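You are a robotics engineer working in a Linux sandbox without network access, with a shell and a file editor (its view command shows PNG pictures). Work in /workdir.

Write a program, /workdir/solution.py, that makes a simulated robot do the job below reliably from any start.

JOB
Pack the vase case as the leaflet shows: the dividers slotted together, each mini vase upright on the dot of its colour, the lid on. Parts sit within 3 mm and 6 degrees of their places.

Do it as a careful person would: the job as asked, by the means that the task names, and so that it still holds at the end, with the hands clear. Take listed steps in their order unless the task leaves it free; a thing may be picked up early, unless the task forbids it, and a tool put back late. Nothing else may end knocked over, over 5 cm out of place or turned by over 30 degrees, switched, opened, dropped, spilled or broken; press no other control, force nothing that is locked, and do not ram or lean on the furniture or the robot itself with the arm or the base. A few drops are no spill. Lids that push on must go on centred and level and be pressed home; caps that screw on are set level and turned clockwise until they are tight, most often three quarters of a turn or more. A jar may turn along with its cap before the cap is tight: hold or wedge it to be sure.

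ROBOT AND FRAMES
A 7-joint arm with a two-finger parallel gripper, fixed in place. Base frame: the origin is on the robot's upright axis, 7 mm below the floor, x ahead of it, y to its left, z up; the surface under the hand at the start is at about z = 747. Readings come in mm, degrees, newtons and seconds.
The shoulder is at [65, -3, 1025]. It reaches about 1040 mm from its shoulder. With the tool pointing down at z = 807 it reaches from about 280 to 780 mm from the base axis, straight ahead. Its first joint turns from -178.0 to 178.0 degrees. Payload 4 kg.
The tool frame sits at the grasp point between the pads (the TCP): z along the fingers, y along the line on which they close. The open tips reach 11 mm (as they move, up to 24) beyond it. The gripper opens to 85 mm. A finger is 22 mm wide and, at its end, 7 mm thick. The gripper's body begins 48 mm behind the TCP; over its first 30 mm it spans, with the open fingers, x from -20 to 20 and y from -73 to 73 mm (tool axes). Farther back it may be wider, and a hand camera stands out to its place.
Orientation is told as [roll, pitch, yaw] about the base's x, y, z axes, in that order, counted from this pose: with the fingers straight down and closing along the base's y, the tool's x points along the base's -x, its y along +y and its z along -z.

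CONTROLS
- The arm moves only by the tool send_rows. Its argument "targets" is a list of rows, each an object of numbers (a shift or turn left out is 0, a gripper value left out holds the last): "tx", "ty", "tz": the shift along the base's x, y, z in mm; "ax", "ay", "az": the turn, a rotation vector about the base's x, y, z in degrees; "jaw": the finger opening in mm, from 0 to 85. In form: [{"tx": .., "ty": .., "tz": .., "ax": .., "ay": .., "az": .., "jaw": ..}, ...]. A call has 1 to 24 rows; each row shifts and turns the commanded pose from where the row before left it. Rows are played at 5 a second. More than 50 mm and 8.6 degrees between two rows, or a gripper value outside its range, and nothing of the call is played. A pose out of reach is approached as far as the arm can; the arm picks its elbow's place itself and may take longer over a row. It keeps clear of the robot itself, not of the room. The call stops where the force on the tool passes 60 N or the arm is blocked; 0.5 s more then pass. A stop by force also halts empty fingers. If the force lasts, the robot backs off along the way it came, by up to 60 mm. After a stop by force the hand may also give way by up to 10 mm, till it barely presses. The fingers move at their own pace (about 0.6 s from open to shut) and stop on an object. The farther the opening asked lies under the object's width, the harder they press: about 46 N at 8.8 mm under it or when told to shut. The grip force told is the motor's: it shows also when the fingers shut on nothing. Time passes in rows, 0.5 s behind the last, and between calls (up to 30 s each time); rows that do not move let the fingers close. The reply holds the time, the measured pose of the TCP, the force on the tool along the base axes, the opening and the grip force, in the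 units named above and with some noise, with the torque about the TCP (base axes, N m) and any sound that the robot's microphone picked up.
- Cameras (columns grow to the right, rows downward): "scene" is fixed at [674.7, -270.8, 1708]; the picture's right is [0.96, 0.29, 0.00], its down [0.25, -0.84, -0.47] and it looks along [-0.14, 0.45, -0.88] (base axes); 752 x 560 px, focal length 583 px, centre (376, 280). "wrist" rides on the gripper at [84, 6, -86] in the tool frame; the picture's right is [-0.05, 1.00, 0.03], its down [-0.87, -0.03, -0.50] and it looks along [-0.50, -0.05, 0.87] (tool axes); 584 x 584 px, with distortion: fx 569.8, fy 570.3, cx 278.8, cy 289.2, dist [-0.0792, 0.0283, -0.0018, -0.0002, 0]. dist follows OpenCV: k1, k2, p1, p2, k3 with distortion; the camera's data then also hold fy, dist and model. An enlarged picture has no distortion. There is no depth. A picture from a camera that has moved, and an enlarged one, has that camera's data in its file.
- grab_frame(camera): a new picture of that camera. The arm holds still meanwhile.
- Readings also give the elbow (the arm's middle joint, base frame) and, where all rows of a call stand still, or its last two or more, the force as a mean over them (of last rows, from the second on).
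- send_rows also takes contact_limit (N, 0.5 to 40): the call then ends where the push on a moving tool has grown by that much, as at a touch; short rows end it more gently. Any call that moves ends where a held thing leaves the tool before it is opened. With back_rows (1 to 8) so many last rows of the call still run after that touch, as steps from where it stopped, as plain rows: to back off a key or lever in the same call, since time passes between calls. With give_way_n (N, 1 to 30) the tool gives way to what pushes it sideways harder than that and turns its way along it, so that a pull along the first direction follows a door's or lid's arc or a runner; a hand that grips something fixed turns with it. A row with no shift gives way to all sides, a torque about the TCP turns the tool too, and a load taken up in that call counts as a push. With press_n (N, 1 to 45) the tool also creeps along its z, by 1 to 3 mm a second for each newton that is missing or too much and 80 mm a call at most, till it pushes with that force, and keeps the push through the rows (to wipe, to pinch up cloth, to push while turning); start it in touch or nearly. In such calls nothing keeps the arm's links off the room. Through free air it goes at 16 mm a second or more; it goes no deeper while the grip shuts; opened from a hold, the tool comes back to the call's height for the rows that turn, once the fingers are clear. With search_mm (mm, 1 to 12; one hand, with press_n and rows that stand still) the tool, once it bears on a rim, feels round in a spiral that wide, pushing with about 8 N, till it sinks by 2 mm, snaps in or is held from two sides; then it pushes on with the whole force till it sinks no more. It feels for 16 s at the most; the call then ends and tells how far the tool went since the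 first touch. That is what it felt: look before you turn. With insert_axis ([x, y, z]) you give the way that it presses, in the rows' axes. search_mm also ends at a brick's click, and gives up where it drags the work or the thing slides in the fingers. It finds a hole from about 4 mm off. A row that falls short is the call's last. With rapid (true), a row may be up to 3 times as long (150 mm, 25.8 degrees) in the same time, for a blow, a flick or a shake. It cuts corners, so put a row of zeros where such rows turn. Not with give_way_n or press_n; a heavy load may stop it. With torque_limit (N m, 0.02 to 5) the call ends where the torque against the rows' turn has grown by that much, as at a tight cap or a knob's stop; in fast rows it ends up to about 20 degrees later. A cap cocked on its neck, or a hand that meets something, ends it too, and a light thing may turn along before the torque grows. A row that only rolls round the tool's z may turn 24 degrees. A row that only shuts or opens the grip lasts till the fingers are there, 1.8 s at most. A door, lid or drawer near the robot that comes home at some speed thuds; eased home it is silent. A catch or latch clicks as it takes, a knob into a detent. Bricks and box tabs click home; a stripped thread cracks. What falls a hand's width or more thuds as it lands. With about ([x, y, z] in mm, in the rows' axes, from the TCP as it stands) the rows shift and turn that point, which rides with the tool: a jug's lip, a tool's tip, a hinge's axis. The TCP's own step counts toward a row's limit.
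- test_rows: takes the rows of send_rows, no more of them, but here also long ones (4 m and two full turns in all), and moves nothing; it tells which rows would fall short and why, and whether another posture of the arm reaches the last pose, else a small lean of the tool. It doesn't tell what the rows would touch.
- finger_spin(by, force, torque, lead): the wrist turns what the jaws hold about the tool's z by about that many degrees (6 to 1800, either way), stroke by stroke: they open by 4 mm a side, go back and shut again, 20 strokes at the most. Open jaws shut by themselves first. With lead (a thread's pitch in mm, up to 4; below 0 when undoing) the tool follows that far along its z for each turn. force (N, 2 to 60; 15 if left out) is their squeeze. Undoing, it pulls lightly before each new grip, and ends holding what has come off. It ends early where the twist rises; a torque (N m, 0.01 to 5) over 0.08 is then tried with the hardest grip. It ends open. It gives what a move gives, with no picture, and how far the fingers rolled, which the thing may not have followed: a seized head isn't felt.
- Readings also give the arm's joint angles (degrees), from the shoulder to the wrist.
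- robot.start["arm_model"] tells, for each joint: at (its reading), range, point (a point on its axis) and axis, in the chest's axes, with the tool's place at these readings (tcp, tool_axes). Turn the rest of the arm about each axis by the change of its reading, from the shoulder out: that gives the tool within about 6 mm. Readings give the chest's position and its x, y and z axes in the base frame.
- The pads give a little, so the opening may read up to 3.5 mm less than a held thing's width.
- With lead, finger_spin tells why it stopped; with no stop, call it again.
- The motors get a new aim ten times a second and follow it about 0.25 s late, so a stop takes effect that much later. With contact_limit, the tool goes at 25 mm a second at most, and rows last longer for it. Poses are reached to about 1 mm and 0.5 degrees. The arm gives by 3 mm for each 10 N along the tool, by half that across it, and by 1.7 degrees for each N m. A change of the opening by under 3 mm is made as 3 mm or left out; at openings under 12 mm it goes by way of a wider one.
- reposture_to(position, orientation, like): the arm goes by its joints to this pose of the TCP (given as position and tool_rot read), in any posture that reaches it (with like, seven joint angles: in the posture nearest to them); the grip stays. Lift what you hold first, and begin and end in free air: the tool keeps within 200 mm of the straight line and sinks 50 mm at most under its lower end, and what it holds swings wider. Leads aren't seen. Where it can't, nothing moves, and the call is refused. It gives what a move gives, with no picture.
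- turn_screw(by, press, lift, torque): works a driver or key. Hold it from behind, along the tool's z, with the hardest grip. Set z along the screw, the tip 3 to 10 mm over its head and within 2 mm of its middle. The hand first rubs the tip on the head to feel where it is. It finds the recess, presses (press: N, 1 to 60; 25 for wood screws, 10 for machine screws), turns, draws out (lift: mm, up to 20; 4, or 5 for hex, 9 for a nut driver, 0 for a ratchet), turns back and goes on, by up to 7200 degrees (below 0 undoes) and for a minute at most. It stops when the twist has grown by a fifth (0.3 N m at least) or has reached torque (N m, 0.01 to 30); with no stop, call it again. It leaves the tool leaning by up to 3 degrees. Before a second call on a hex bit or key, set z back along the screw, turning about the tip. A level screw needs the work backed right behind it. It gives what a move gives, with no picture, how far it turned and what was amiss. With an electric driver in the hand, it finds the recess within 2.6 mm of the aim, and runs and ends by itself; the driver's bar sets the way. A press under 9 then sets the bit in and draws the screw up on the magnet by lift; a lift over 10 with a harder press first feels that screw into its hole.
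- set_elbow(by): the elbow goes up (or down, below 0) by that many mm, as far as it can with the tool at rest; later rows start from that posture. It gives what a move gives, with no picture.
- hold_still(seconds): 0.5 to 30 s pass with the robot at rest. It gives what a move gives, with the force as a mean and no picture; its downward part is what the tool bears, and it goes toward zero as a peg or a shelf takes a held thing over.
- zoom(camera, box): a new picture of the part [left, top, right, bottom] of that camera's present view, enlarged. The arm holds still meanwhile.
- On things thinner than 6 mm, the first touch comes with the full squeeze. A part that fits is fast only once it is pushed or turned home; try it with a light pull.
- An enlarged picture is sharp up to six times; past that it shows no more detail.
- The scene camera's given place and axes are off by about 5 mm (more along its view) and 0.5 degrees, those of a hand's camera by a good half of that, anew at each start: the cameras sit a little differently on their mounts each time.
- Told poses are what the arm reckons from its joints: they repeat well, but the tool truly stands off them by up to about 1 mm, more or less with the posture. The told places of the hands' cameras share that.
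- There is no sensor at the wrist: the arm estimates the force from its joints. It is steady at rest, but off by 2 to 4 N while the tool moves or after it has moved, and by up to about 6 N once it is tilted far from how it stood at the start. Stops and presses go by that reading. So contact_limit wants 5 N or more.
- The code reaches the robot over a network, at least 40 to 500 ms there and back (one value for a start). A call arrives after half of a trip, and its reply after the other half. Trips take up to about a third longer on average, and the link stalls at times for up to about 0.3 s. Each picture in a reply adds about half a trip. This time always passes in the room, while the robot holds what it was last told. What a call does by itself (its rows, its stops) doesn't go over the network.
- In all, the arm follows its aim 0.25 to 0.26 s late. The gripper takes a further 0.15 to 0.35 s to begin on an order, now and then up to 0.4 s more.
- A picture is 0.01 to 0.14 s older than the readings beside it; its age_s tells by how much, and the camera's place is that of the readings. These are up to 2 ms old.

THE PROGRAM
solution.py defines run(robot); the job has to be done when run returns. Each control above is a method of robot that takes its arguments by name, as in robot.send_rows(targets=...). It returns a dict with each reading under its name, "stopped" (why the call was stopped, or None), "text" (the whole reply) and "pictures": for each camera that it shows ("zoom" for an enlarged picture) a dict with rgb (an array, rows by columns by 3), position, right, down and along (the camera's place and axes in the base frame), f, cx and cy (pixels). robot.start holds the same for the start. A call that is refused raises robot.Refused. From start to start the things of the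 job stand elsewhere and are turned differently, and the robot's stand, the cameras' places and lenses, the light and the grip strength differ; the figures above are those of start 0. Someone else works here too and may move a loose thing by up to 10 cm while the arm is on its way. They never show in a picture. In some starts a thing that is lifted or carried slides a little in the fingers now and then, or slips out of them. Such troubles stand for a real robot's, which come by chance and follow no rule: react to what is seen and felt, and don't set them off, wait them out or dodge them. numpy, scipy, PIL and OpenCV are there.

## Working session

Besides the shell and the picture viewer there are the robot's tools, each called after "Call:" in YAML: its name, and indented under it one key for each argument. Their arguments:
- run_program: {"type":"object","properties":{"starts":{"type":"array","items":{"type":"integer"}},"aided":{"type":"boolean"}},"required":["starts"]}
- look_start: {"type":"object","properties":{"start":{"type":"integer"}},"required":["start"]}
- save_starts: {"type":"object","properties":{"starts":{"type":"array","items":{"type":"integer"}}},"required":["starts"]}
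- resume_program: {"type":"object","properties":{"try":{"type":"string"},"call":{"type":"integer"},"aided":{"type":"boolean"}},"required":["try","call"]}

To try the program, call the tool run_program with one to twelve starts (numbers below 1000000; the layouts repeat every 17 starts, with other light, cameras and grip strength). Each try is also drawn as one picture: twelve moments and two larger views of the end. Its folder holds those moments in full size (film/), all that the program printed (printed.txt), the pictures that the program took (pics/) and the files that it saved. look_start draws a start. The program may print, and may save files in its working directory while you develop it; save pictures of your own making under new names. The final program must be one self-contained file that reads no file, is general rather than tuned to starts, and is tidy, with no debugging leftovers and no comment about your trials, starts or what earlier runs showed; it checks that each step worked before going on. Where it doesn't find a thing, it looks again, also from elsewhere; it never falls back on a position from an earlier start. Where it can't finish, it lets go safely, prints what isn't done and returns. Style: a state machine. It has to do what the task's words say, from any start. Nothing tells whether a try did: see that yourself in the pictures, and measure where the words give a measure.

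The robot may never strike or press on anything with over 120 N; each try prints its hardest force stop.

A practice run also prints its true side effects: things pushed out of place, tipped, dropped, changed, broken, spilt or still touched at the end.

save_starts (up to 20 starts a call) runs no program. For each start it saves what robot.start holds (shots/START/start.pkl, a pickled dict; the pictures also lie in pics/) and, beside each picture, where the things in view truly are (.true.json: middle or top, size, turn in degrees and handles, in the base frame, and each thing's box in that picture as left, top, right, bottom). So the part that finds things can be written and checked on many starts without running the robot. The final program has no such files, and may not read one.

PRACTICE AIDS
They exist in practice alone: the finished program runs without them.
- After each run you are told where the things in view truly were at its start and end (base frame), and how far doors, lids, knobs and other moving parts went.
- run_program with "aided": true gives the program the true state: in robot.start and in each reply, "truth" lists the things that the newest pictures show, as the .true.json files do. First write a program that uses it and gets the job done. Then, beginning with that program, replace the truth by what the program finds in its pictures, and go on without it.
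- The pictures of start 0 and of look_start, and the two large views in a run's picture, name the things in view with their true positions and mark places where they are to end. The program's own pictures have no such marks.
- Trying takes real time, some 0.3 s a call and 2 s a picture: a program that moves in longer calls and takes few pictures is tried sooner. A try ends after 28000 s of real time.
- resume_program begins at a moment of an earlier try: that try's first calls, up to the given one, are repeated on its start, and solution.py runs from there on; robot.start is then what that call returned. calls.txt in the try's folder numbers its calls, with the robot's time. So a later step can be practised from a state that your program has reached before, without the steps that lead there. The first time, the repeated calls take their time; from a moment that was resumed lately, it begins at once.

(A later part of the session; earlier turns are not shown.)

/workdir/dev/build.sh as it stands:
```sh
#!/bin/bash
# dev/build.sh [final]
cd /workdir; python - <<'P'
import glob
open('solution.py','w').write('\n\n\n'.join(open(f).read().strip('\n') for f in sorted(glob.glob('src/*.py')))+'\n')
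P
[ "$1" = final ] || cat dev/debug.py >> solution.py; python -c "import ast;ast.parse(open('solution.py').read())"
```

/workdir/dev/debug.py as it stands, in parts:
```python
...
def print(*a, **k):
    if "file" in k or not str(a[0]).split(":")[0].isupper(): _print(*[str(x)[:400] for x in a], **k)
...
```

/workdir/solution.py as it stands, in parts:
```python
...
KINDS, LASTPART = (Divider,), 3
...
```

```bash
cd /workdir; cat src/h_packer.py
```

```text
# ----------------------------------------------------------- state machine

MAX_SETBACKS = 20  # for each part, and for the survey
MAX_JAMS = 3  # setbacks in one hold, after which the part is put down and taken anew
# Where the camera aims beside the case, and from what distance, side and slant.
CALIBRATION_VIEWS = (((0, 0, 0), 220, -110, 25), ((0, 0, 0), 300, -50, 40), ((90, 0, 0), 330, 0, 20),
                     ((-90, 0, 0), 330, 0, 20), ((0, 0, 0), 200, 0, 0), ((0, 90, 0), 330, 0, 20),
                     ((0, -90, 0), 330, 0, 20), ((0, 0, 0), 215, 50, 38), ((0, 0, 0), 220, 110, 20))
STUDY_VIEWS = ((-90, 25), (0, 35), (90, 25), (0, 0))  # side and slant


class State(Enum):
    SURVEY = auto()
    CALIBRATE = auto()
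    CHOOSE = auto()
    FIND = auto()
    GRASP = auto()
    PUSH = auto()
    CARRY = auto()
    SEAT = auto()
    RELEASE = auto()
    CHECK = auto()
    RECOVER = auto()
    GIVE_UP = auto()
    DONE = auto()


class Packer:
    """Each state is a method of its name that returns the next state, or raises Trouble."""

    def __init__(self, robot):
        self.robot = robot
        self.arm = Arm(robot)
        self.world = World(TABLE_HEIGHT + BOARD_THICKNESS)
        self.planner = Planner(self.arm, self.world)
        self.mount = inverse(self.arm.pose) @ View(robot.start["pictures"]["wrist"]).told
        self.correction = np.eye(4)
        self.overview = []
        self.part, self.plan = None, None
        self.studied = False  # whether the part's pose is known from several sides
        self.in_hand = None  # the held part in the tool frame
        self.setbacks, self.jams = collections.Counter(), 0

    def run(self):
        state = State.SURVEY
        while state is not State.DONE:
            if self.setbacks[self.part] >= MAX_SETBACKS + 2 * MAX_JAMS * bool(self.world.held):
                state = State.GIVE_UP
            try:
                state = getattr(self, state.name.lower())()
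            except (Trouble, self.robot.Refused) as trouble:
                print(f"{state.name}: {trouble}")
                self.setbacks[self.part] += 1
                state = State.RECOVER

    # Moving and looking

    def moving_points(self):
        """Points all over the hand and its load, in the tool frame."""
        load = [apply(self.in_hand, self.part.shape.skin)] if self.world.held else []
        return np.vstack([hand_points(round(self.arm.jaw)), *load])

    def travel(self, goal):
        nearby = max(gap(self.arm.aim, goal)) < 12
        corners = [goal] if nearby else self.planner.route(goal, self.moving_points())
        self.arm.move(*corners, stride=25 if self.world.held else 45)

    def look(self):
        view = View(self.robot.grab_frame(camera="wrist")["pictures"]["wrist"], self.correction)
        self.arm.pose = view.told @ inverse(self.mount)
        view.hand = [(solid, self.arm.pose) for solid in hand_solids(self.arm.opening)[:6]]
        if self.world.held:
            self.watch_load(view)
        return view

    def look_at(self, target, distance, side, slant):
        self.travel(self.planner.viewpoint(self.mount, target, distance, side, slant))
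        if not self.world.held and self.arm.jaw < WIDE_OPEN:
            self.arm.set_jaw(WIDE_OPEN)
        return self.look()

    def watch_load(self, view):
        """Measures how the part sits in the fingers."""
        part, tool = self.part, self.arm.pose
        squash = 1 - self.arm.opening / self.plan.grasp.width
        sighting = part.refit_held(view, tool, self.in_hand, squash, self.world.blockers(part))
        if sighting.support > part.needed - 0.15:
            self.in_hand = inverse(tool) @ sighting.pose
        part.pose = tool @ self.in_hand
        view.hand += [(solid, part.pose) for solid in part.shape.opaque]

    def stations(self):
        return [apply(self.world.board, X * share * self.world.board_half[0]) for share in (-0.8, 0, 0.8)]

    def sweep(self, side=0):
        """Overlapping views of the whole board and its surroundings."""
        return [self.look_at(station, 500, side, 10) for station in self.stations()]

    def search(self, part):
        """Looks for a part where it was, everywhere, and where something resembles it, from changing sides."""
        world = self.world
        leads = [] if part.pose is None else [part.pose]
        for side in (0, 70, -70):
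            views = [self.look_at(world.below(place_of(lead)), 380, side, part.best_slant) for lead in leads]
            views += self.sweep(side)
            for view in views:
                world.review(view, but=part)
            if world.discover(views, part) or any(world.follow(view, part) for view in views):
                return
            faint = [sighting for view in views for sighting in part.sightings(view, world) if sighting.shown > 0.6]
            leads += [best_of(faint).pose] if faint else []
        part.missing = True
        raise Trouble(f"the {part.name} is not to be seen")

    def take_stock(self, but=None):
        """Finds the board and all loose things in the overview; the dividers last, for the lid's edges resemble them."""
        self.world.find_board(self.overview)
        self.world.find_stands(self.overview)
        loose = [part for part in self.world.loose() if part is not but]
        for part in sorted(loose, key=lambda part: isinstance(part, Divider)):
            self.world.locate(self.overview, part)

    def inspect(self, part, around=0):
        """Takes a close look at a part, after searching for it if need be."""
        for change in (around, around + 60):
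            if part.missing:
                self.search(part)
            target = part.shape.centre(part.pose)
            side = part.best_side(heading(target - self.arm.shoulder)) + change
            view = self.look_at(target, 190 + 1.4 * part.shape.radius, side, part.best_slant)
            self.world.review(view, but=part)
            if self.world.locate([view], part):
                return view
            part.missing = True
        raise Trouble(f"the {part.name} is not clear to see")

    def study(self, part, places):
        """Looks at each place from all round, for a part that may have fallen. Returns whether it was found."""
        for place in places:
            near = self.world.below(place) + Z * 20
            views = [self.look_at(near, 230 + part.shape.radius + 60 * (len(places) > 1), *wish) for wish in STUDY_VIEWS]
            self.world.review(views[-1], but=part)
            self.world.find_stands(self.overview + views)
            if self.world.discover_in_space(views, part, near):
                return True
        return False

    # States

    def survey(self):
        """Finds the board, looking around for it if need be, and the case on the board."""
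        self.arm.raise_elbow()
        views = []
        for bearing in (0, 35, 70, -35, -70, None):
            views.append(View(self.robot.grab_frame(camera="scene")["pictures"]["scene"]))
            if self.world.find_board(views):
                break
            if bearing is None:
                raise Trouble("the board is not to be seen")
            views.append(self.look_at(apply(turn(Z * bearing), [600, 0, TABLE_HEIGHT]), 550, 0, 10))
        self.overview = self.sweep(side=30 * (self.setbacks[None] % 3))
        if not self.world.discover(self.overview, self.world.case):
            raise Trouble("the case is not to be seen")
        return State.CALIBRATE

    def calibrate(self):
        """Views the case from all round, to learn its size and height and how the camera sits."""
        world, shots = self.world, []
        for beside, *wish in CALIBRATION_VIEWS:
            view = self.look_at(place_of(world.case.pose) + beside, *wish)
            for rough in world.case.sightings(view, world)[:1]:
                sighting = fit([view], world.case.shape, rough.pose, UNSURE, 3)
                if sighting.support > world.case.needed:
                    shots.append((view, sighting))
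        if len(shots) < 6:
            raise Trouble("the case is not clear to see")
        correction, pose, scale, error = calibrate(shots, world.case)
        if error > 0.8:
            raise Trouble("the views of the case do not agree")
        self.correction = correction
        for view in [*self.overview, shots[0][0]]:
            view.pose = view.told @ correction
        world.unpack_kit(shots[0][0], pose, scale)
        self.take_stock()
        for part in world.parts[::-1]:
            if part.missing:
                self.search(part)
        return State.CHOOSE

    def choose(self):
        """The next part of the leaflet, unless a later one has fallen into the case."""
        world, loose = self.world, self.world.loose()
        fallen = [part for part in loose if world.over_case(part) and not world.nearly_seated(part)]
        self.part = next(iter(fallen[::-1] + loose), None)
        return State.FIND if self.part else State.DONE

    def find(self):
        """Looks at the part; after a setback from all round, and after repeated ones at everything."""
        world, part, setbacks = self.world, self.part, self.setbacks[self.part]
        places = [part.shape.centre(part.pose)] if world.over_case(part) or setbacks and part.pose is not None else []
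        if setbacks % 3 == 2:
            self.inspect(world.case)
            self.overview = self.sweep()
            self.take_stock(but=part)
            places += self.stations()
        self.studied = self.study(part, places) or world.nearly_seated(part)
        if not self.studied:
            self.inspect(part)
        self.arm.raise_elbow()
        return State.GRASP

    def grasp(self):
        arm, world, part = self.arm, self.world, self.part
        self.plan = self.planner.choose(part)
        if not self.plan:
            if isinstance(part, Divider):
                return State.PUSH
            raise Trouble(f"the hand has no room to take the {part.name}")
        grasp, planned = self.plan.grasp, part.pose
        part.distrust(grasp, 10)
        arm.jaw = grasp.opened
        self.travel(grasp.at(planned) @ shift(-Z * STANDOFF))
        if self.studied:
            world.review(self.look())
        else:
            part.missing = not world.confirm(self.look(), part)
        if part.missing or max(gap(part.pose, planned)) > 8:
            raise Trouble(f"the {part.name} is no longer where it was")
        tool = grasp.at(part.pose)
        arm.move(tool @ shift(-Z * (STANDOFF - 5)))
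        if arm.feel(tool, stride=3) and gap(arm.pose, tool)[0] > 2:
            part.distrust(grasp, 100)
            raise Trouble(f"the fingers met something on their way to the {part.name}")
        if grasp.shut is GENTLY:
            arm.close_lightly(grasp.width)
        else:
            arm.set_jaw(grasp.shut)
        if not arm.holds(grasp.width):
            part.distrust(grasp, 30)
            raise Trouble(f"the fingers missed the {part.name}")
        world.held, self.in_hand, self.jams = part, inverse(grasp.tool), 0
        if world.nearly_seated(part) and not part.fallen:
            return State.SEAT
        part.fallen = False
        arm.move(*self.planner.lift_off(self.moving_points()), stride=8)
        return State.CARRY

    def push(self):
        """A fallen divider cannot be pinched off the board, so it is pushed to the board's edge."""
        arm, part = self.arm, self.part
        way = self.planner.shove(part)
        arm.jaw = 0
        self.travel(shift(Z * STANDOFF) @ way[0])
        arm.feel(shift(Z * 5) @ way[0], stride=3)
        arm.feel(shift(-Z * 3) @ way[0], stride=1)
        ground = arm.pose[2, 3] - way[0][2, 3]
        if abs(ground) > 2.2:
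            raise Trouble(f"the fingers did not come down on the board beside the {part.name}")
        for height in ground + np.arange(-1, 1.5, 0.25):  # till the tips are just free, or they would drag the board
            arm.play([shift(Z * height) @ way[0]])
            if arm.pose[2, 3] > way[0][2, 3] + ground + 0.25:
                break
        arm.play([shift(Z * height) @ tool for tool in way], contact_limit=8)
        part.pose = shift(-Z * ground) @ arm.pose @ inverse(way[1]) @ part.pose
        arm.move(shift(unit(place_of(way[-2]) - place_of(way[-1])) * 3) @ arm.aim, shift(Z * STANDOFF) @ arm.aim, stride=8)
        self.setbacks[part] += 1
        return State.FIND

    def goal(self):
        """The tool pose that puts the held part where it is to go."""
        return self.plan.goal @ inverse(self.in_hand)

    def height(self):
        """How far the held part is above its goal."""
        return (self.arm.pose @ self.in_hand)[2, 3] - self.plan.goal[2, 3]

    def sight_goal(self, view):
        """Finds what the held part is to rest on. Returns how far aside and askew the part is."""
        bearer = self.plan.bearer
        if bearer and not self.world.confirm(view, bearer):
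            bearer.missing = True
            raise Trouble(f"the {bearer.name} is no longer where it was")
        offset = place_of(self.part.pose) - place_of(self.plan.goal)
        return norm(offset[:2]), gap(self.part.pose, self.plan.goal)[1]

    def gauge_divider(self):
        """Holds the divider's tip in front of a dot, where it shows clearly, to see whether it has slid."""
        case, part = self.world.case, self.part
        for _ in range(3):
            tool = shift(Z * part.hover) @ self.goal()
            eye, tip = place_of(tool @ self.mount @ self.correction), apply(tool, part.tip(self.in_hand))
            dots = apply(case.pose, CELLS * case.shape.scale)
            ways = dots - (eye + (tip - eye) * (dots[0, 2] - eye[2]) / (tip[2] - eye[2]))
            nearest, before = norm(ways, axis=1).argmin(), case.pose
            self.travel(shift(ways[nearest]) @ tool)
            view = self.look()
            self.sight_goal(view)
            if max(gap(case.pose, before)) < 3:
                slide = part.slide(view, self.arm.pose, self.in_hand, case.colours[nearest])
                self.in_hand = shift(X * slide) @ self.in_hand
                if abs(slide) < 4:
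                    return
        raise Trouble(f"the {part.name} does not keep still in the fingers")

    def carry(self):
        """Brings the part over its goal, and looks until part and case are in line."""
        part, bearer = self.part, self.plan.bearer
        if bearer and bearer.missing:
            self.inspect(bearer)
            self.replan()
        for _ in range(5):
            if not self.workable():
                self.replan()
            if isinstance(part, Divider) and self.plan.final:
                self.gauge_divider()
            self.travel(shift(Z * part.hover) @ self.goal())
            if not self.arm.holds(self.plan.grasp.width):
                raise Trouble(f"the {part.name} is no longer in the fingers")
            if max(self.sight_goal(self.look())) < 3 and self.workable():
                return State.SEAT
        raise Trouble(f"the {part.name} does not come to rest over its place")

    def workable(self):
        """Whether the goal is still worth trying, and the hand has room there the way the part now sits in it."""
        if self.plan.final and self.jams >= MAX_JAMS:
            return False
        return self.planner.strain(self.goal(), self.plan.grasp.width, self.part, least_room=-1) < math.inf

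    def replan(self):
        grasp = replace(self.plan.grasp, tool=inverse(self.in_hand))
        plan = self.planner.deliver(self.part, [(0, grasp)], direct=self.plan.final and self.jams < MAX_JAMS)
        if not plan:
            raise Trouble(f"the hand has no room to put down the {self.part.name}")
        self.plan = plan

    def seat(self):
        """Lowers the part. Where it lands on an edge, it is rubbed till it drops in."""
        arm, part = self.arm, self.part
        for _ in range(3):
            arm.move(shift(Z * min(self.height() + 2, part.hover - 4)) @ self.goal(), stride=2)
            self.lower()
            if self.height() > part.entered:
                self.rub(1 + 0.3 * min(self.setbacks[part], 6))
                self.lower()
            if not self.plan.final:
                return State.RELEASE
            view = self.look()
            if self.height() > part.entered:
                raise Trouble(f"the {part.name} does not go down")
            if self.lines_up(view):
                if part.press:
                    arm.feel(shift(-Z * 8) @ arm.aim, limit=part.press, stride=0.7)
                return State.RELEASE
        raise Trouble(f"the {part.name} does not line up with its place")

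    def lower(self):
        """Goes down to the goal; into a seat a little farther, till the arm gives under the part."""
        arm = self.arm
        for depth in (1, 2.5, 4, 5.5) if self.plan.final else (0,):
            if arm.feel(shift(-Z * depth) @ self.goal(), stride=1.5) or arm.pose[2, 3] > arm.aim[2, 3] + 0.7:
                return

    def lines_up(self, view):
        """Whether the lowered part is in line with its seat. A lid that has gone down cannot be otherwise."""
        if isinstance(self.part, Lid):
            return True
        if isinstance(self.part, Vase):
            self.stand_load(view)
        aside, askew = self.sight_goal(view)
        return aside < self.part.tolerance and askew < 3.5

    def stand_load(self, view):
        """One view is vague about the held part's distance and lean, but now it is known to stand on its seat."""
        part = self.part
        centre = part.shape.centre(part.pose)
        ray = centre - view.eye
        upright = turn(swing(part.pose[:3, 2], Z) * (lean_of(part.pose) < 3))
        part.pose = shift(centre - ray * self.height() / ray[2]) @ upright @ shift(-centre) @ part.pose
        self.in_hand = inverse(self.arm.pose) @ part.pose

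    def rub(self, width):
        touching = shift(Z * (self.height() - 1.2)) @ self.plan.goal
        self.arm.play([touching @ displacement(width * step) @ inverse(self.in_hand) for step in self.part.rubbing()])

    def release(self):
        arm, part = self.arm, self.part
        part.pose, part.packed, self.world.held = arm.pose @ self.in_hand, self.plan.final, None
        self.setbacks[part] += not self.plan.final
        arm.play([shift(Z * (arm.pose[2, 3] - arm.aim[2, 3] - 0.3)) @ arm.aim])
        arm.set_jaw(self.plan.grasp.loose)
        arm.move(arm.aim @ shift(-Z * STANDOFF), stride=8)
        return State.CHECK

    def check(self):
        """Looks over what is packed; at parts in doubt from two more sides.

        The part just put in must sit with some margin, and one that fell in is always taken anew.
        A divider that gave trouble must pass from two sides, for its height does not show edge on.
        """
        world, part = self.world, self.part
        doubtful = [other for other in ([part] if isinstance(part, Lid) else world.parts) if other.packed]
        shares = {part: 0 if part.fallen else min(0.75 + 0.07 * self.setbacks[part], 1)}
        measured = collections.Counter()
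        passed = collections.Counter({part: -(isinstance(part, Divider) and self.setbacks[part] > 0)})
        for around in (0, 70, -70):
            if doubtful:
                view = self.inspect(world.case, around)
                seen = [other for other in doubtful if world.measure_seated(view, other)]
                measured.update(seen)
                passed.update(other for other in seen if world.seated(other, shares.get(other, 1)))
                doubtful = [other for other in doubtful if passed[other] < 1]
        wrong = [other for other in doubtful if measured[other] > 1 or isinstance(other, type(part))]
        for other in wrong:
            other.packed, other.missing = False, not measured[other]
        world.case.fill([other for other in world.parts if other.packed and isinstance(other, Vase)])
        if wrong:
            raise Trouble(f"the {wrong[0].name} does not sit right")
        return State.CHOOSE

    def recover(self):
        """Backs off, with the part if it is still in the fingers."""
        arm, world, part = self.arm, self.world, self.part
        arm.set_jaw(arm.jaw)
        if world.held and not arm.holds(self.plan.grasp.width):
            part.pose, part.missing, world.held = arm.pose @ self.in_hand, True, None
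            part.packed, part.fallen = world.over_case(part), True
        if self.plan and not world.held:
            arm.set_jaw(max(arm.jaw, self.plan.grasp.loose))
        if not world.held and self.planner.room(arm.aim, arm.jaw) > 80:
            arm.raise_elbow()
        arm.back_off(Z if world.held else -arm.aim[:3, 2])
        if world.held:
            self.jams += 1
            return State.CARRY
        if part and part.packed:
            return State.CHECK
        return State.CHOOSE if world.parts else State.SURVEY

    def give_up(self):
        """Sets down what is in the fingers, takes the hand away, and tells what is not done."""
        arm = self.arm
        with contextlib.suppress(Trouble, self.robot.Refused):
            if self.world.held:
                arm.feel(shift(Z * (self.world.level - arm.aim[2, 3])) @ arm.aim, stride=2)
                self.plan.final = False
                self.release()
            arm.move(arm.drawn_in(shift(Z * 80) @ arm.aim), stride=15)
        print("Not done:", ", ".join(part.name for part in self.world.loose()) or "the survey or the last check")
        return State.DONE


def run(robot):
    Packer(robot).run()
```

```bash
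cd /workdir; dev/build.sh; grep -c "KINDS" solution.py; python -c "print([(s,s%17) for s in (308,314,320,180,307,311,316,300)])"; cat dev/debug.py; cat dev/tr.sh
```

```text
0
[(308, 2), (314, 8), (320, 14), (180, 10), (307, 1), (311, 5), (316, 10), (300, 11)]


# ================= dev only =================
import pickle, time, traceback, sys, io
np.set_printoptions(suppress=True, precision=2, linewidth=200)
LOG = open("log.txt", "w")
def log(*a):
    print(*a, file=LOG); LOG.flush()
_print = print
def print(*a, **k):
    if "file" in k or not str(a[0]).split(":")[0].isupper(): _print(*[str(x)[:400] for x in a], **k)
class Spy:
    def __init__(s, robot):
        s.robot, s.start, s.Refused, s.calls, s.truth, s.npic = robot, robot.start, robot.Refused, [], None, 0
    def __getattr__(s, name):
        def call(**k):
            try: r = getattr(s.robot, name)(**k)
            except s.Refused as e:
                s.calls.append((name, k, str(e))); log("   REFUSED", name, e); raise
            if r.get("pictures"): s.npic += 1; s.truth = r.get("truth")
            q = dict(r); q["pictures"] = {c: {a: b for a, b in p.items() if a != "rgb"} for c, p in (r.get("pictures") or {}).items()}
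            s.calls.append((name, k, q))
            if name in ("grab_frame", "zoom"): log(f"   #{len(s.calls)} pic {s.npic}")
            else: log(f"   #{len(s.calls)} {name} n={len(k.get('targets', []))} lim={k.get('contact_limit')} t={r.get('t')} p={r.get('position')} r={r.get('tool_rot')} F={r.get('contact_force')} w={r.get('gripper_width')} {r.get('finger_force')}N", r["stopped"] or "", r.get("heard") or "")
            return r
        return call
def truth_of(spy, part):
    T = collections.defaultdict(list)
    for t in spy.truth or []: T[t["name"]].append(t)
    key = {"case": "vase case", "lid": "lid"}.get(part.name, " ".join(part.name.split()[-2:-1]))
    ts = [t for k, tt in T.items() for t in tt if key in k and "board" not in k and (part.name != "case" or k == "vase case")]
    return min(ts, key=lambda t: norm(part.shape.centre(part.pose) - t["centre"])) if ts and part.pose is not None else None
def versus(spy, part):
    t = truth_of(spy, part)
    if not t: return ""
    n = 360 / len(part.shape.symmetries)
    return f"ERR {part.shape.centre(part.pose) - t['centre']} yaw {(heading(part.pose[:, 0]) - t['yaw'] + n / 2) % n - n / 2:.1f} lean {lean_of(part.pose):.1f}/{t['tilt']}"
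_fit, _cal, FITS, LAST = fit, calibrate, [], [0, 0]
def fit(view, shape, guess, *a, **k):
    s = _fit(view, shape, guess, *a, **k); who = sys._getframe(1).f_code.co_name
    LAST[0] = max(LAST[0], s.support)
    if who not in ("<genexpr>", "recognise", "<listcomp>", "measure_seated", "settled"):
        d = inverse(guess) @ s.pose
        W = PACKER.world; name = next((p.name for p in W.parts if p.shape is shape), "case" if shape is W.case.shape else "?")
        FITS.append(dict(n=len(PACKER.robot.calls), who=who, name=name, guess=guess, pose=s.pose, sup=s.support, shown=s.shown))
        log(f"      fit {who} {shape.groups[0].paint} sup {s.support:.2f} shown {s.shown:.2f} n {len(s.match.points)} d {place_of(d)} {turn_of(d)}")
    return s
def calibrate(*a):
    r = _cal(*a); log("CAL", place_of(r[0]), turn_of(r[0]), place_of(r[1]), round(lean_of(r[1]), 2), r[2:]); return r
def run(robot):
    spy = Spy(robot); P = Packer(spy); t0 = time.process_time(); globals()["PACKER"] = P
    def wrapstate(name):
        f = getattr(P, name)
        def g():
            log(f"{name.upper()} {P.part.name if P.part else ''} cpu {time.process_time() - t0:.0f}")
            try: return f()
            except Trouble as e:
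                log(f"  TROUBLE #{len(spy.calls)} {name}:", str(e)[:90]); raise
            finally:
                if name in ("find", "carry", "check") and P.part.pose is not None: log("  =", P.part.name, place_of(P.part.pose), versus(spy, P.part))
                if name in ("calibrate", "carry", "check") and P.world.case.pose is not None: log("  = case", place_of(P.world.case.pose), versus(spy, P.world.case))
                if name == "grasp" and P.plan and P.plan is not LAST[1]: LAST[1] = P.plan; log("  plan", place_of(P.plan.grasp.tool), f"pitch {angle_between(P.plan.grasp.tool[:3, 2], -Z):.0f}", f"w {P.plan.grasp.width:.1f} bank {P.plan.grasp.bank}", P.plan.final, place_of(P.plan.goal))
                if name == "seat": d = inverse(P.plan.goal) @ P.arm.pose @ P.in_hand; log("  seated", place_of(d), turn_of(d))
        setattr(P, name, g)
    wl, sr = P.watch_load, P.world.measure_seated
    def watch_load(view):
        before = P.in_hand; wl(view); part = P.part; t = truth_of(spy, part); tool = P.arm.pose
        m = Match(view, part.shape, part.pose, 1, []) if 0 else None
        nominal = part.shape.centre(inverse(P.plan.grasp.tool)); d = P.in_hand @ P.plan.grasp.tool
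        FITS.append(dict(n=len(spy.calls), who="load", name=part.name, guess=tool @ before, pose=part.pose, sup=LAST[0], shown=0))
        log("      load", part.name.split()[0], "est", part.shape.centre(P.in_hand) - nominal, turn_of(d), f"sup {LAST[0]:.2f}", *(("true", apply(inverse(tool), t["centre"]) - nominal, t["tilt"], f"/{lean_of(part.pose):.1f}") if t else ()), "KEPT" if before is P.in_hand else "")
    def sits_right(view, part):
        LAST[0] = 0; r = sr(view, part); FITS.append(dict(n=len(spy.calls), who="sits", name=part.name, guess=part.pose, pose=part.pose, sup=LAST[0], shown=r))
        d = inverse(part.shape.twin_near(P.world.seat_of(part), part.pose)) @ part.pose; log("      sits", part.name.split()[0], r and ('ok' if P.world.seated(part) else 'OFF'), f"{LAST[0]:.2f}", place_of(d).round(1), turn_of(d).round(1)); return r
    P.watch_load = lambda view: (LAST.__setitem__(0, 0), watch_load(view)); P.world.measure_seated = sits_right
    for cls in (Part,):
        def refit(part, view, world, fo=cls.__dict__["refit"]):
            g = part.pose; s = fo(part, view, world); d = inverse(g) @ s.pose; who = sys._getframe(1).f_code.co_name
            if who == "refit": return s
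            FITS.append(dict(n=len(spy.calls), who="follow", name=part.name, guess=g, pose=s.pose, sup=s.support, shown=s.shown))
            if who != "review" or s.support < part.needed: log(f"      {who} {part.name.split()[0]} sup {s.support:.2f} shown {s.shown:.2f} d {place_of(d).round(1)} {turn_of(d).round(1)}")
            return s
        cls.refit = refit
    dis = P.world.discover_in_space
    def discover_in_space(views, part, near):
        LAST[0] = 0; r = dis(views, part, near); log("      study", part.name, r, f"{LAST[0]:.2f}"); return r
    P.world.discover_in_space = discover_in_space
    def slide(part, *a, f=Divider.slide):
        r = f(part, *a); log(f"      gauge {r:.1f} {a[-1]}"); return r
    Divider.slide = slide
    for st in State:
        if st is not State.DONE: wrapstate(st.name.lower())
    try: P.run()
    except Exception: log(traceback.format_exc()); print(traceback.format_exc()[-400:])
    finally:
        st = dict(robot.start); st["pictures"] = {c: {a: b for a, b in p.items() if a != "rgb"} for c, p in st["pictures"].items()}
        pickle.dump((st, spy.calls), open("calls.pkl", "wb")); pickle.dump(FITS, open("fits.pkl", "wb"))
#!/bin/bash
# tr.sh run [from] [n]
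sed -n "/^   #${2:-1} /,\$p" /workdir/runs/$1/log.txt | awk '/^[A-Z]+ /{st=$1} /TROUBLE|^      study.*False|^  plan/{print} /^  = / && st=="FIND"{print}' | sed 's/  */ /g; s/\[ /[/g; s/ \]/]/g; s/the //g; s/ divider//; s/ short//; s/TROUBLE //; s/\([0-9]\)\.[0-9]*/\1/g; s/arm did not arrive: //' | cut -c1-95 | head -${3:-40}
```

Call:
run_program:
  starts: [308,314,320,180,307,311,316,300]
  aided: true

```text
start 308: the program ran to its end; ended at 1252 s after 714 calls; force stops 0; side effects: case green broken; picture: runs/050_start308/film.png
truly, at the start (base frame, mm): vase case middle [436.0, 296.0, 770.0], turned -132.0 degrees; long divider middle [519.0, 372.0, 768.0], turned 132.0 degrees; short divider middle [359.0, 503.0, 768.0], turned 132.0 degrees; short divider middle [385.0, 515.0, 768.0], turned 137.0 degrees; red mini vase middle [770.0, 21.0, 766.0], turned -128.0 degrees; orange mini vase middle [625.0, -93.0, 772.0], turned -51.0 degrees; yellow mini vase middle [736.0, 128.0, 780.0], turned -62.0 degrees; green mini vase middle [543.0, -66.0, 775.0], turned -4.0 degrees; blue mini vase middle [369.0, 175.0, 780.0], turned -72.0 degrees; purple mini vase middle [622.0, 156.0, 780.0], turned -34.0 degrees; clear case lid middle [231.0, 479.0, 784.0], turned -23.0 degrees; blue project board middle [450.0, 310.0, 753.0], turned -48.0 degrees
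truly, at the end (base frame, mm): vase case middle [438.0, 298.0, 770.0], turned -133.0 degrees; long divider middle [438.0, 298.0, 773.0], turned -133.0 degrees; short divider middle [422.0, 281.0, 773.0], turned 138.0 degrees; short divider middle [454.0, 316.0, 773.0], turned -43.0 degrees; red mini vase middle [488.0, 318.0, 785.0], turned 137.0 degrees; orange mini vase middle [456.0, 283.0, 785.0], turned -43.0 degrees; yellow mini vase middle [423.0, 247.0, 785.0], turned -43.0 degrees; green mini vase middle [453.0, 351.0, 785.0], turned -44.0 degrees; blue mini vase middle [420.0, 315.0, 785.0], turned -133.0 degrees; purple mini vase middle [387.0, 280.0, 785.0], turned -43.0 degrees; clear case lid middle [438.0, 298.0, 806.0], turned -133.0 degrees; blue project board middle [450.0, 310.0, 753.0], turned -48.0 degrees; vase case leaflet middle [674.0, 520.0, 878.0], turned -46.0 degrees

start 314: the program ran to its end; ended at 827 s after 532 calls; force stops 0; side effects: none; picture: runs/050_start314/film.png
truly, at the start (base frame, mm): vase case middle [464.0, 265.0, 766.0], turned -64.0 degrees; long divider middle [582.0, 364.0, 764.0], turned 132.0 degrees; short divider middle [421.0, 495.0, 764.0], turned 132.0 degrees; short divider middle [442.0, 532.0, 764.0], turned 130.0 degrees; red mini vase middle [793.0, 62.0, 776.0], turned -48.0 degrees; orange mini vase middle [713.0, 272.0, 776.0], turned 161.0 degrees; yellow mini vase middle [630.0, 239.0, 776.0], turned 114.0 degrees; green mini vase middle [759.0, -43.0, 772.0], turned -147.0 degrees; blue mini vase middle [549.0, -8.0, 771.0], turned 4.0 degrees; purple mini vase middle [511.0, 111.0, 776.0], turned 94.0 degrees; clear case lid middle [306.0, 467.0, 780.0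], turned -81.0 degrees
truly, at the end (base frame, mm): vase case middle [467.0, 268.0, 766.0], turned -64.0 degrees; long divider middle [467.0, 268.0, 769.0], turned -64.0 degrees; short divider middle [456.0, 289.0, 769.0], turned 26.0 degrees; short divider middle [477.0, 246.0, 769.0], turned 26.0 degrees; red mini vase middle [467.0, 322.0, 782.0], turned -63.0 degrees; orange mini vase middle [489.0, 278.0, 782.0], turned 117.0 degrees; yellow mini vase middle [511.0, 235.0, 782.0], turned -154.0 degrees; green mini vase middle [424.0, 301.0, 782.0], turned -154.0 degrees; blue mini vase middle [446.0, 258.0, 782.0], turned -154.0 degrees; purple mini vase middle [466.0, 213.0, 782.0], turned 27.0 degrees; clear case lid middle [467.0, 268.0, 802.0], turned -64.0 degrees; blue project board middle [513.0, 302.0, 749.0], turned -48.0 degrees; vase case leaflet middle [792.0, 476.0, 874.0], turned -47.0 degrees

start 320: the program ran to its end; ended at 1864 s after 683 calls; force stops 0; side effects: none; picture: runs/050_start320/film.png
truly, at the start (base frame, mm): vase case middle [459.0, 243.0, 770.0], turned -51.0 degrees; long divider middle [590.0, 320.0, 769.0], turned 132.0 degrees; short divider middle [443.0, 459.0, 769.0], turned 133.0 degrees; short divider middle [442.0, 497.0, 769.0], turned 138.0 degrees; red mini vase middle [685.0, 47.0, 781.0], turned -12.0 degrees; orange mini vase middle [525.0, -26.0, 777.0], turned -76.0 degrees; yellow mini vase middle [781.0, 58.0, 781.0], turned -47.0 degrees; green mini vase middle [440.0, 101.0, 781.0], turned 173.0 degrees; blue mini vase middle [551.0, 83.0, 781.0], turned 40.0 degrees; purple mini vase middle [782.0, -124.0, 766.0], turned -104.0 degrees; clear case lid middle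 [237.0, 453.0, 785.0], turned -146.0 degrees; blue project board middle [517.0, 256.0, 753.0], turned -48.0 degrees
truly, at the end (base frame, mm): vase case middle [463.0, 244.0, 770.0], turned -51.0 degrees; long divider middle [313.0, 596.0, 755.0], turned -65.0 degrees; short divider middle [445.0, 460.0, 769.0], turned 134.0 degrees; short divider middle [444.0, 497.0, 769.0], turned 139.0 degrees; red mini vase middle [690.0, 50.0, 781.0], turned -12.0 degrees; orange mini vase middle [525.0, -25.0, 776.0], turned -79.0 degrees; yellow mini vase middle [786.0, 61.0, 781.0], turned -46.0 degrees; green mini vase middle [438.0, 95.0, 779.0], turned 171.0 degrees; blue mini vase middle [556.0, 85.0, 781.0], turned 40.0 degrees; purple mini vase middle [782.0, -124.0, 766.0], turned -104.0 degrees; clear case lid middle [239.0, 453.0, 785.0], turned -145.0 degrees; vase case leaflet middle [694.0, 488.0, 878.0], turned -46.0 degrees; blue project board middle [521.0, 257.0, 753.0], turned -48.0 degrees
Not done: long divider, first short divider, second short divider, yellow vase, orange vase, red vase, purple vase, blue vase, green vase, lid

start 180: the program ran to its end; ended at 812 s after 504 calls; force stops 0; side effects: none; picture: runs/050_start180/film.png
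truly, at the start (base frame, mm): vase case middle [446.0, 221.0, 764.0], turned -74.0 degrees; long divider middle [621.0, 342.0, 762.0], turned 132.0 degrees; short divider middle [460.0, 465.0, 762.0], turned 137.0 degrees; short divider middle [473.0, 513.0, 762.0], turned 131.0 degrees; red mini vase middle [673.0, 180.0, 774.0], turned -14.0 degrees; orange mini vase middle [626.0, -11.0, 770.0], turned -87.0 degrees; yellow mini vase middle [886.0, 93.0, 774.0], turned -19.0 degrees; green mini vase middle [568.0, 80.0, 774.0], turned -19.0 degrees; blue mini vase middle [705.0, 1.0, 774.0], turned 129.0 degrees; purple mini vase middle [760.0, 165.0, 774.0], turned -137.0 degrees; clear case lid middle [255.0, 423.0, 778.0], turned 75.0 degrees
truly, at the end (base frame, mm): vase case middle [444.0, 222.0, 764.0], turned -74.0 degrees; long divider middle [444.0, 221.0, 768.0], turned -74.0 degrees; short divider middle [451.0, 198.0, 768.0], turned 16.0 degrees; short divider middle [437.0, 245.0, 768.0], turned 15.0 degrees; red mini vase middle [452.0, 275.0, 780.0], turned -74.0 degrees; orange mini vase middle [467.0, 228.0, 780.0], turned -74.0 degrees; yellow mini vase middle [482.0, 181.0, 780.0], turned 106.0 degrees; green mini vase middle [408.0, 261.0, 780.0], turned 16.0 degrees; blue mini vase middle [422.0, 215.0, 780.0], turned 106.0 degrees; purple mini vase middle [436.0, 169.0, 780.0], turned -74.0 degrees; clear case lid middle [444.0, 222.0, 801.0], turned 106.0 degrees; blue project board middle [570.0, 280.0, 747.0], turned -43.0 degrees; vase case leaflet middle [786.0, 501.0, 872.0], turned -49.0 degrees

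start 307: the program ran to its end; ended at 1131 s after 705 calls; force stops 0; side effects: none; picture: runs/050_start307/film.png
truly, at the start (base frame, mm): vase case middle [607.0, 269.0, 766.0], turned -90.0 degrees; long divider middle [686.0, 377.0, 764.0], turned 135.0 degrees; short divider middle [493.0, 485.0, 764.0], turned 139.0 degrees; short divider middle [536.0, 509.0, 764.0], turned 138.0 degrees; red mini vase middle [494.0, 151.0, 772.0], turned -160.0 degrees; orange mini vase middle [789.0, -53.0, 777.0], turned -89.0 degrees; yellow mini vase middle [676.0, 37.0, 777.0], turned 132.0 degrees; green mini vase middle [780.0, 259.0, 777.0], turned 33.0 degrees; blue mini vase middle [732.0, 163.0, 777.0], turned -34.0 degrees; purple mini vase middle [906.0, 139.0, 777.0], turned 97.0 degrees; clear case lid middle [333.0, 448.0, 781.0], turned -98.0 degrees; blue project board middle [613.0, 297.0, 749.0], turned -45.0 degrees
truly, at the end (base frame, mm): vase case middle [583.0, 267.0, 766.0], turned -78.0 degrees; long divider middle [582.0, 267.0, 770.0], turned 102.0 degrees; short divider middle [578.0, 292.0, 770.0], turned -169.0 degrees; short divider middle [588.0, 242.0, 770.0], turned -169.0 degrees; red mini vase middle [597.0, 322.0, 783.0], turned 102.0 degrees; orange mini vase middle [609.0, 272.0, 783.0], turned -79.0 degrees; yellow mini vase middle [617.0, 222.0, 783.0], turned -168.0 degrees; green mini vase middle [548.0, 311.0, 783.0], turned 12.0 degrees; blue mini vase middle [558.0, 261.0, 783.0], turned 12.0 degrees; purple mini vase middle [568.0, 212.0, 783.0], turned 102.0 degrees; clear case lid middle [583.0, 266.0, 804.0], turned -78.0 degrees; blue project board middle [613.0, 297.0, 749.0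], turned -45.0 degrees; vase case leaflet middle [856.0, 466.0, 874.0], turned -43.0 degrees

start 311: the program ran to its end; ended at 695 s after 453 calls; force stops 0; side effects: none; picture: runs/050_start311/film.png
truly, at the start (base frame, mm): vase case middle [528.0, 266.0, 757.0], turned -146.0 degrees; long divider middle [609.0, 371.0, 755.0], turned 128.0 degrees; short divider middle [429.0, 487.0, 755.0], turned 134.0 degrees; short divider middle [464.0, 512.0, 755.0], turned 132.0 degrees; red mini vase middle [689.0, 249.0, 767.0], turned 34.0 degrees; orange mini vase middle [501.0, 65.0, 763.0], turned -61.0 degrees; yellow mini vase middle [829.0, 121.0, 767.0], turned -114.0 degrees; green mini vase middle [375.0, 302.0, 767.0], turned 96.0 degrees; blue mini vase middle [651.0, -24.0, 767.0], turned 94.0 degrees; purple mini vase middle [776.0, 176.0, 767.0], turned -144.0 degrees; clear case lid middle [259.0, 478.0, 772.0], turned -12.0 degrees; blue project board middle [532.0, 293.0, 740.0], turned -46.0 degrees
truly, at the end (base frame, mm): vase case middle [528.0, 266.0, 757.0], turned -146.0 degrees; long divider middle [528.0, 267.0, 761.0], turned -146.0 degrees; short divider middle [549.0, 280.0, 761.0], turned -56.0 degrees; short divider middle [507.0, 253.0, 761.0], turned -56.0 degrees; red mini vase middle [583.0, 273.0, 773.0], turned 34.0 degrees; orange mini vase middle [542.0, 246.0, 773.0], turned -56.0 degrees; yellow mini vase middle [500.0, 218.0, 773.0], turned -57.0 degrees; green mini vase middle [555.0, 315.0, 773.0], turned 124.0 degrees; blue mini vase middle [515.0, 287.0, 773.0], turned 124.0 degrees; purple mini vase middle [474.0, 259.0, 773.0], turned -147.0 degrees; clear case lid middle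 [527.0, 266.0, 795.0], turned 34.0 degrees; blue project board middle [532.0, 293.0, 740.0], turned -46.0 degrees; vase case leaflet middle [667.0, 582.0, 865.0], turned -42.0 degrees

start 316: the program ran to its end; ended at 1495 s after 753 calls; force stops 0; side effects: none; picture: runs/050_start316/film.png
truly, at the start (base frame, mm): vase case middle [446.0, 221.0, 764.0], turned -74.0 degrees; long divider middle [621.0, 342.0, 762.0], turned 132.0 degrees; short divider middle [460.0, 465.0, 762.0], turned 137.0 degrees; short divider middle [473.0, 513.0, 762.0], turned 131.0 degrees; red mini vase middle [673.0, 180.0, 774.0], turned -14.0 degrees; orange mini vase middle [626.0, -10.0, 770.0], turned -87.0 degrees; yellow mini vase middle [886.0, 93.0, 774.0], turned -19.0 degrees; green mini vase middle [568.0, 80.0, 774.0], turned -19.0 degrees; blue mini vase middle [705.0, 1.0, 774.0], turned 129.0 degrees; purple mini vase middle [760.0, 165.0, 774.0], turned -137.0 degrees; clear case lid middle [255.0, 423.0, 778.0], turned 75.0 degrees
truly, at the end (base frame, mm): vase case middle [442.0, 218.0, 764.0], turned -74.0 degrees; long divider middle [442.0, 218.0, 768.0], turned -74.0 degrees; short divider middle [449.0, 195.0, 768.0], turned 15.0 degrees; short divider middle [436.0, 241.0, 768.0], turned 15.0 degrees; red mini vase middle [452.0, 272.0, 780.0], turned -75.0 degrees; orange mini vase middle [465.0, 224.0, 780.0], turned -75.0 degrees; yellow mini vase middle [479.0, 178.0, 780.0], turned 106.0 degrees; green mini vase middle [405.0, 259.0, 780.0], turned 15.0 degrees; blue mini vase middle [419.0, 210.0, 780.0], turned -165.0 degrees; purple mini vase middle [431.0, 164.0, 780.0], turned -76.0 degrees; clear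 case lid middle [442.0, 219.0, 801.0], turned 106.0 degrees; blue project board middle [566.0, 276.0, 747.0], turned -43.0 degrees; vase case leaflet middle [786.0, 501.0, 872.0], turned -49.0 degrees

start 300: the program ran to its end; ended at 809 s after 480 calls; force stops 0; side effects: none; picture: runs/050_start300/film.png
truly, at the start (base frame, mm): vase case middle [487.0, 191.0, 768.0], turned 39.0 degrees; long divider middle [609.0, 300.0, 766.0], turned 129.0 degrees; short divider middle [446.0, 417.0, 766.0], turned 131.0 degrees; short divider middle [495.0, 454.0, 766.0], turned 127.0 degrees; red mini vase middle [838.0, 19.0, 778.0], turned -12.0 degrees; orange mini vase middle [801.0, 118.0, 778.0], turned -17.0 degrees; yellow mini vase middle [565.0, 53.0, 778.0], turned -19.0 degrees; green mini vase middle [735.0, -62.0, 778.0], turned -156.0 degrees; blue mini vase middle [700.0, 218.0, 778.0], turned -84.0 degrees; purple mini vase middle [627.0, 19.0, 778.0], turned 93.0 degrees; clear case lid middle [266.0, 422.0, 782.0], turned 131.0 degrees; blue project board middle [537.0, 241.0, 752.0], turned -51.0 degrees
truly, at the end (base frame, mm): vase case middle [487.0, 192.0, 768.0], turned 39.0 degrees; long divider middle [487.0, 192.0, 772.0], turned -141.0 degrees; short divider middle [469.0, 178.0, 772.0], turned -51.0 degrees; short divider middle [506.0, 207.0, 772.0], turned -51.0 degrees; red mini vase middle [435.0, 181.0, 784.0], turned -51.0 degrees; orange mini vase middle [472.0, 211.0, 784.0], turned 39.0 degrees; yellow mini vase middle [509.0, 240.0, 784.0], turned -51.0 degrees; green mini vase middle [466.0, 142.0, 784.0], turned -141.0 degrees; blue mini vase middle [503.0, 173.0, 784.0], turned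 -51.0 degrees; purple mini vase middle [539.0, 203.0, 784.0], turned 129.0 degrees; clear case lid middle [488.0, 192.0, 804.0], turned 39.0 degrees; blue project board middle [537.0, 241.0, 752.0], turned -51.0 degrees; vase case leaflet middle [729.0, 473.0, 876.0], turned -44.0 degrees
```

```bash
cd /workdir; for s in 308 320 316; do echo == $s; dev/tr.sh 050_start$s 1 60; done
```

```text
== 308
 = long [519 371 754] ERR [0 -0 0] yaw -0 lean 0/0
 plan [12 -0 37] pitch 0 w 2 bank 0 True [436 296 759]
 = first [359 503 754] ERR [-0 0 0] yaw -0 lean 0/0
 plan [25 -0 37] pitch 0 w 2 bank 0 True [420 278 759]
 = second [385 514 753] ERR [0 -0 -0] yaw 0 lean 0/0
 plan [-25 0 37] pitch 0 w 2 bank 0 True [454 315 759]
 = yellow vase [736 128 754] ERR [0 0 0] yaw 0 lean 0/0
 plan [0 0 53] pitch 0 w 41 bank 0 True [423 245 759]
 = orange vase [624 -93 745] ERR [-0 -0 -0] yaw -0 lean 0/0
 plan [0 0 53] pitch 0 w 41 bank 0 True [455 280 759]
 = red vase [749 35 766] ERR [0 -0 -0] yaw -0 lean 91/92
 plan [-12 -5 24] pitch 105 w 39 bank 0 False [623 247 775]
 = red vase [624 247 775] ERR [0 0 0] yaw 5 lean 91/92
 plan [-3 7 45] pitch 35 w 39 bank 0 False [510 115 754]
 = red vase [510 114 754] ERR [0 -0 0] yaw 0 lean 0/0
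 plan [0 0 53] pitch 0 w 41 bank 0 True [488 316 759]
 = purple vase [622 155 754] ERR [0 -0 0] yaw -0 lean 0/0
 plan [0 0 53] pitch 0 w 41 bank 0 True [387 278 759]
 = blue vase [369 175 754] ERR [0 0 0] yaw -0 lean 0/0
 plan [0 0 53] pitch 0 w 41 bank 0 True [420 313 759]
 = green vase [547 -63 749] ERR [0 -0 0] yaw -0 lean 10/11
 #566 grasp: fingers missed green vase
 plan [0 0 53] pitch 0 w 41 bank 0 True [453 348 759]
 = green vase [543 -67 745] ERR [1 1 -0] yaw -2 lean 0/0
 plan [0 0 53] pitch 0 w 41 bank 0 True [453 348 759]
 #634 seat: green vase does not line up with its place
 #655 seat: green vase does not line up with its place
 = lid [231 478 754] ERR [0 -0 -0] yaw 0 lean 0/0
 plan [0 0 70] pitch 0 w 16 bank 0 True [438 297 777]
== 320
 = long [589 319 753] ERR [-0 -0 -0] yaw -0 lean 0/0
 #38 grasp: stopped in row 4: held thing left tool; commanded pose
 plan [12 -0 38] pitch 0 w 2 bank 0 True [459 242 759]
 = long [591 321 765] ERR [0 -0 -0] yaw -0 lean 111/111
 = long [603 332 765] ERR [0 -0 1] yaw -0 lean 109/107
 #83 push: long cannot be pushed to an edge
 = long [603 332 764] ERR [0 -0 0] yaw -0 lean 108/107
 = long [603 332 764] ERR [0 -0 0] yaw -0 lean 109/107
 study long False 0
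 study long False 0
 = long [607 334 763] ERR [0 0 0] yaw 0 lean 107/106
 = long [672 206 754] ERR [0 -0 -0] yaw 0 lean 90/90
 = long [608 174 754] ERR [0 -0 -0] yaw 0 lean 90/90
 = long [582 173 754] ERR [0 -0 -0] yaw -0 lean 90/90
 = long [588 28 754] ERR [-0 -0 -0] yaw -0 lean 90/90
 = long [604 28 754] ERR [0 -0 -0] yaw -0 lean 90/90
 = long [607 -51 754] ERR [0 -0 -0] yaw -0 lean 90/90
 = long [592 -40 754] ERR [0 0 -0] yaw 0 lean 90/90
 plan [-39 18 14] pitch 90 w 29 bank 0 False [284 519 799]
 = long [352 543 754] ERR [0 -0 -0] yaw 0 lean 90/90
 = long [326 600 754] ERR [0 -0 -0] yaw -0 lean 90/90
 plan [-39 18 14] pitch 90 w 29 bank 0 False [284 519 799]
 = long [352 542 754] ERR [0 -0 -0] yaw -0 lean 90/90
 = long [324 599 754] ERR [0 -0 -0] yaw 0 lean 90/90
 plan [-53 18 14] pitch 90 w 29 bank 0 False [284 519 799]
 = long [351 544 754] ERR [0 -0 -0] yaw 0 lean 90/90
 = long [325 602 754] ERR [0 -0 -0] yaw -0 lean 90/90
 plan [-39 18 14] pitch 90 w 29 bank 0 False [284 518 799]
 = long [352 544 754] ERR [0 -0 -0] yaw -0 lean 90/90
== 316
 = long [627 334 747] ERR [6 -7 -0] yaw -0 lean 0/0
 plan [12 -0 37] pitch 0 w 2 bank 0 True [445 221 753]
 #39 carry: stopped in row 4: held thing left tool; commanded pose
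 = long [622 342 747] ERR [0 0 -0] yaw -0 lean 0/0
 plan [-12 0 37] pitch 0 w 2 bank 0 True [445 221 753]
 #62 carry: stopped in row 5: held thing left tool; commanded pose
 = long [608 326 747] ERR [0 0 0] yaw -0 lean 67/74
 = long [572 259 748] ERR [-0 -0 -0] yaw 0 lean 90/90
 = long [542 247 748] ERR [0 0 -0] yaw -0 lean 90/90
 = long [558 193 748] ERR [0 -0 -0] yaw -0 lean 90/90
 = long [534 197 748] ERR [0 0 -0] yaw 0 lean 90/90
 = long [565 191 748] ERR [0 -0 -0] yaw 0 lean 90/90
 = long [515 130 748] ERR [0 0 -0] yaw 0 lean 90/90
 plan [64 -18 14] pitch 90 w 28 bank 0 False [246 490 792]
 = long [246 489 793] ERR [-0 0 -0] yaw 0 lean 92/90
 plan [-45 0 37] pitch 0 w 2 bank -16 True [441 218 753]
 = first [458 462 747] ERR [0 0 -0] yaw -0 lean 0/0
 plan [-25 0 37] pitch 0 w 2 bank 0 True [448 194 753]
 = second [472 510 747] ERR [0 0 -0] yaw -0 lean 0/0
 plan [25 -0 37] pitch 0 w 2 bank 0 True [435 241 753]
 = yellow vase [881 85 747] ERR [0 -0 -0] yaw -0 lean 0/0
 plan [-5 -5 52] pitch 25 w 42 bank 0 True [479 177 753]
 = orange vase [626 -8 745] ERR [0 -0 -0] yaw -2 lean 13/14
 plan [0 0 53] pitch 0 w 42 bank 0 True [465 224 753]
 = red vase [669 174 747] ERR [0 -0 -0] yaw -0 lean 0/0
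 plan [0 0 53] pitch 0 w 42 bank 0 True [452 271 753]
 = purple vase [755 159 747] ERR [0 -0 -0] yaw -0 lean 0/0
 plan [0 0 53] pitch 0 w 42 bank 0 True [432 164 753]
 = blue vase [698 -4 747] ERR [0 0 -0] yaw 0 lean 0/0
 plan [0 0 53] pitch 0 w 42 bank 0 True [418 211 753]
 = green vase [562 75 747] ERR [0 -0 -0] yaw -0 lean 0/0
 plan [0 0 53] pitch 0 w 42 bank 0 True [405 258 753]
 = lid [252 422 747] ERR [-0 0 -0] yaw 0 lean 0/0
 plan [0 0 70] pitch 0 w 16 bank 0 True [441 217 771]
```

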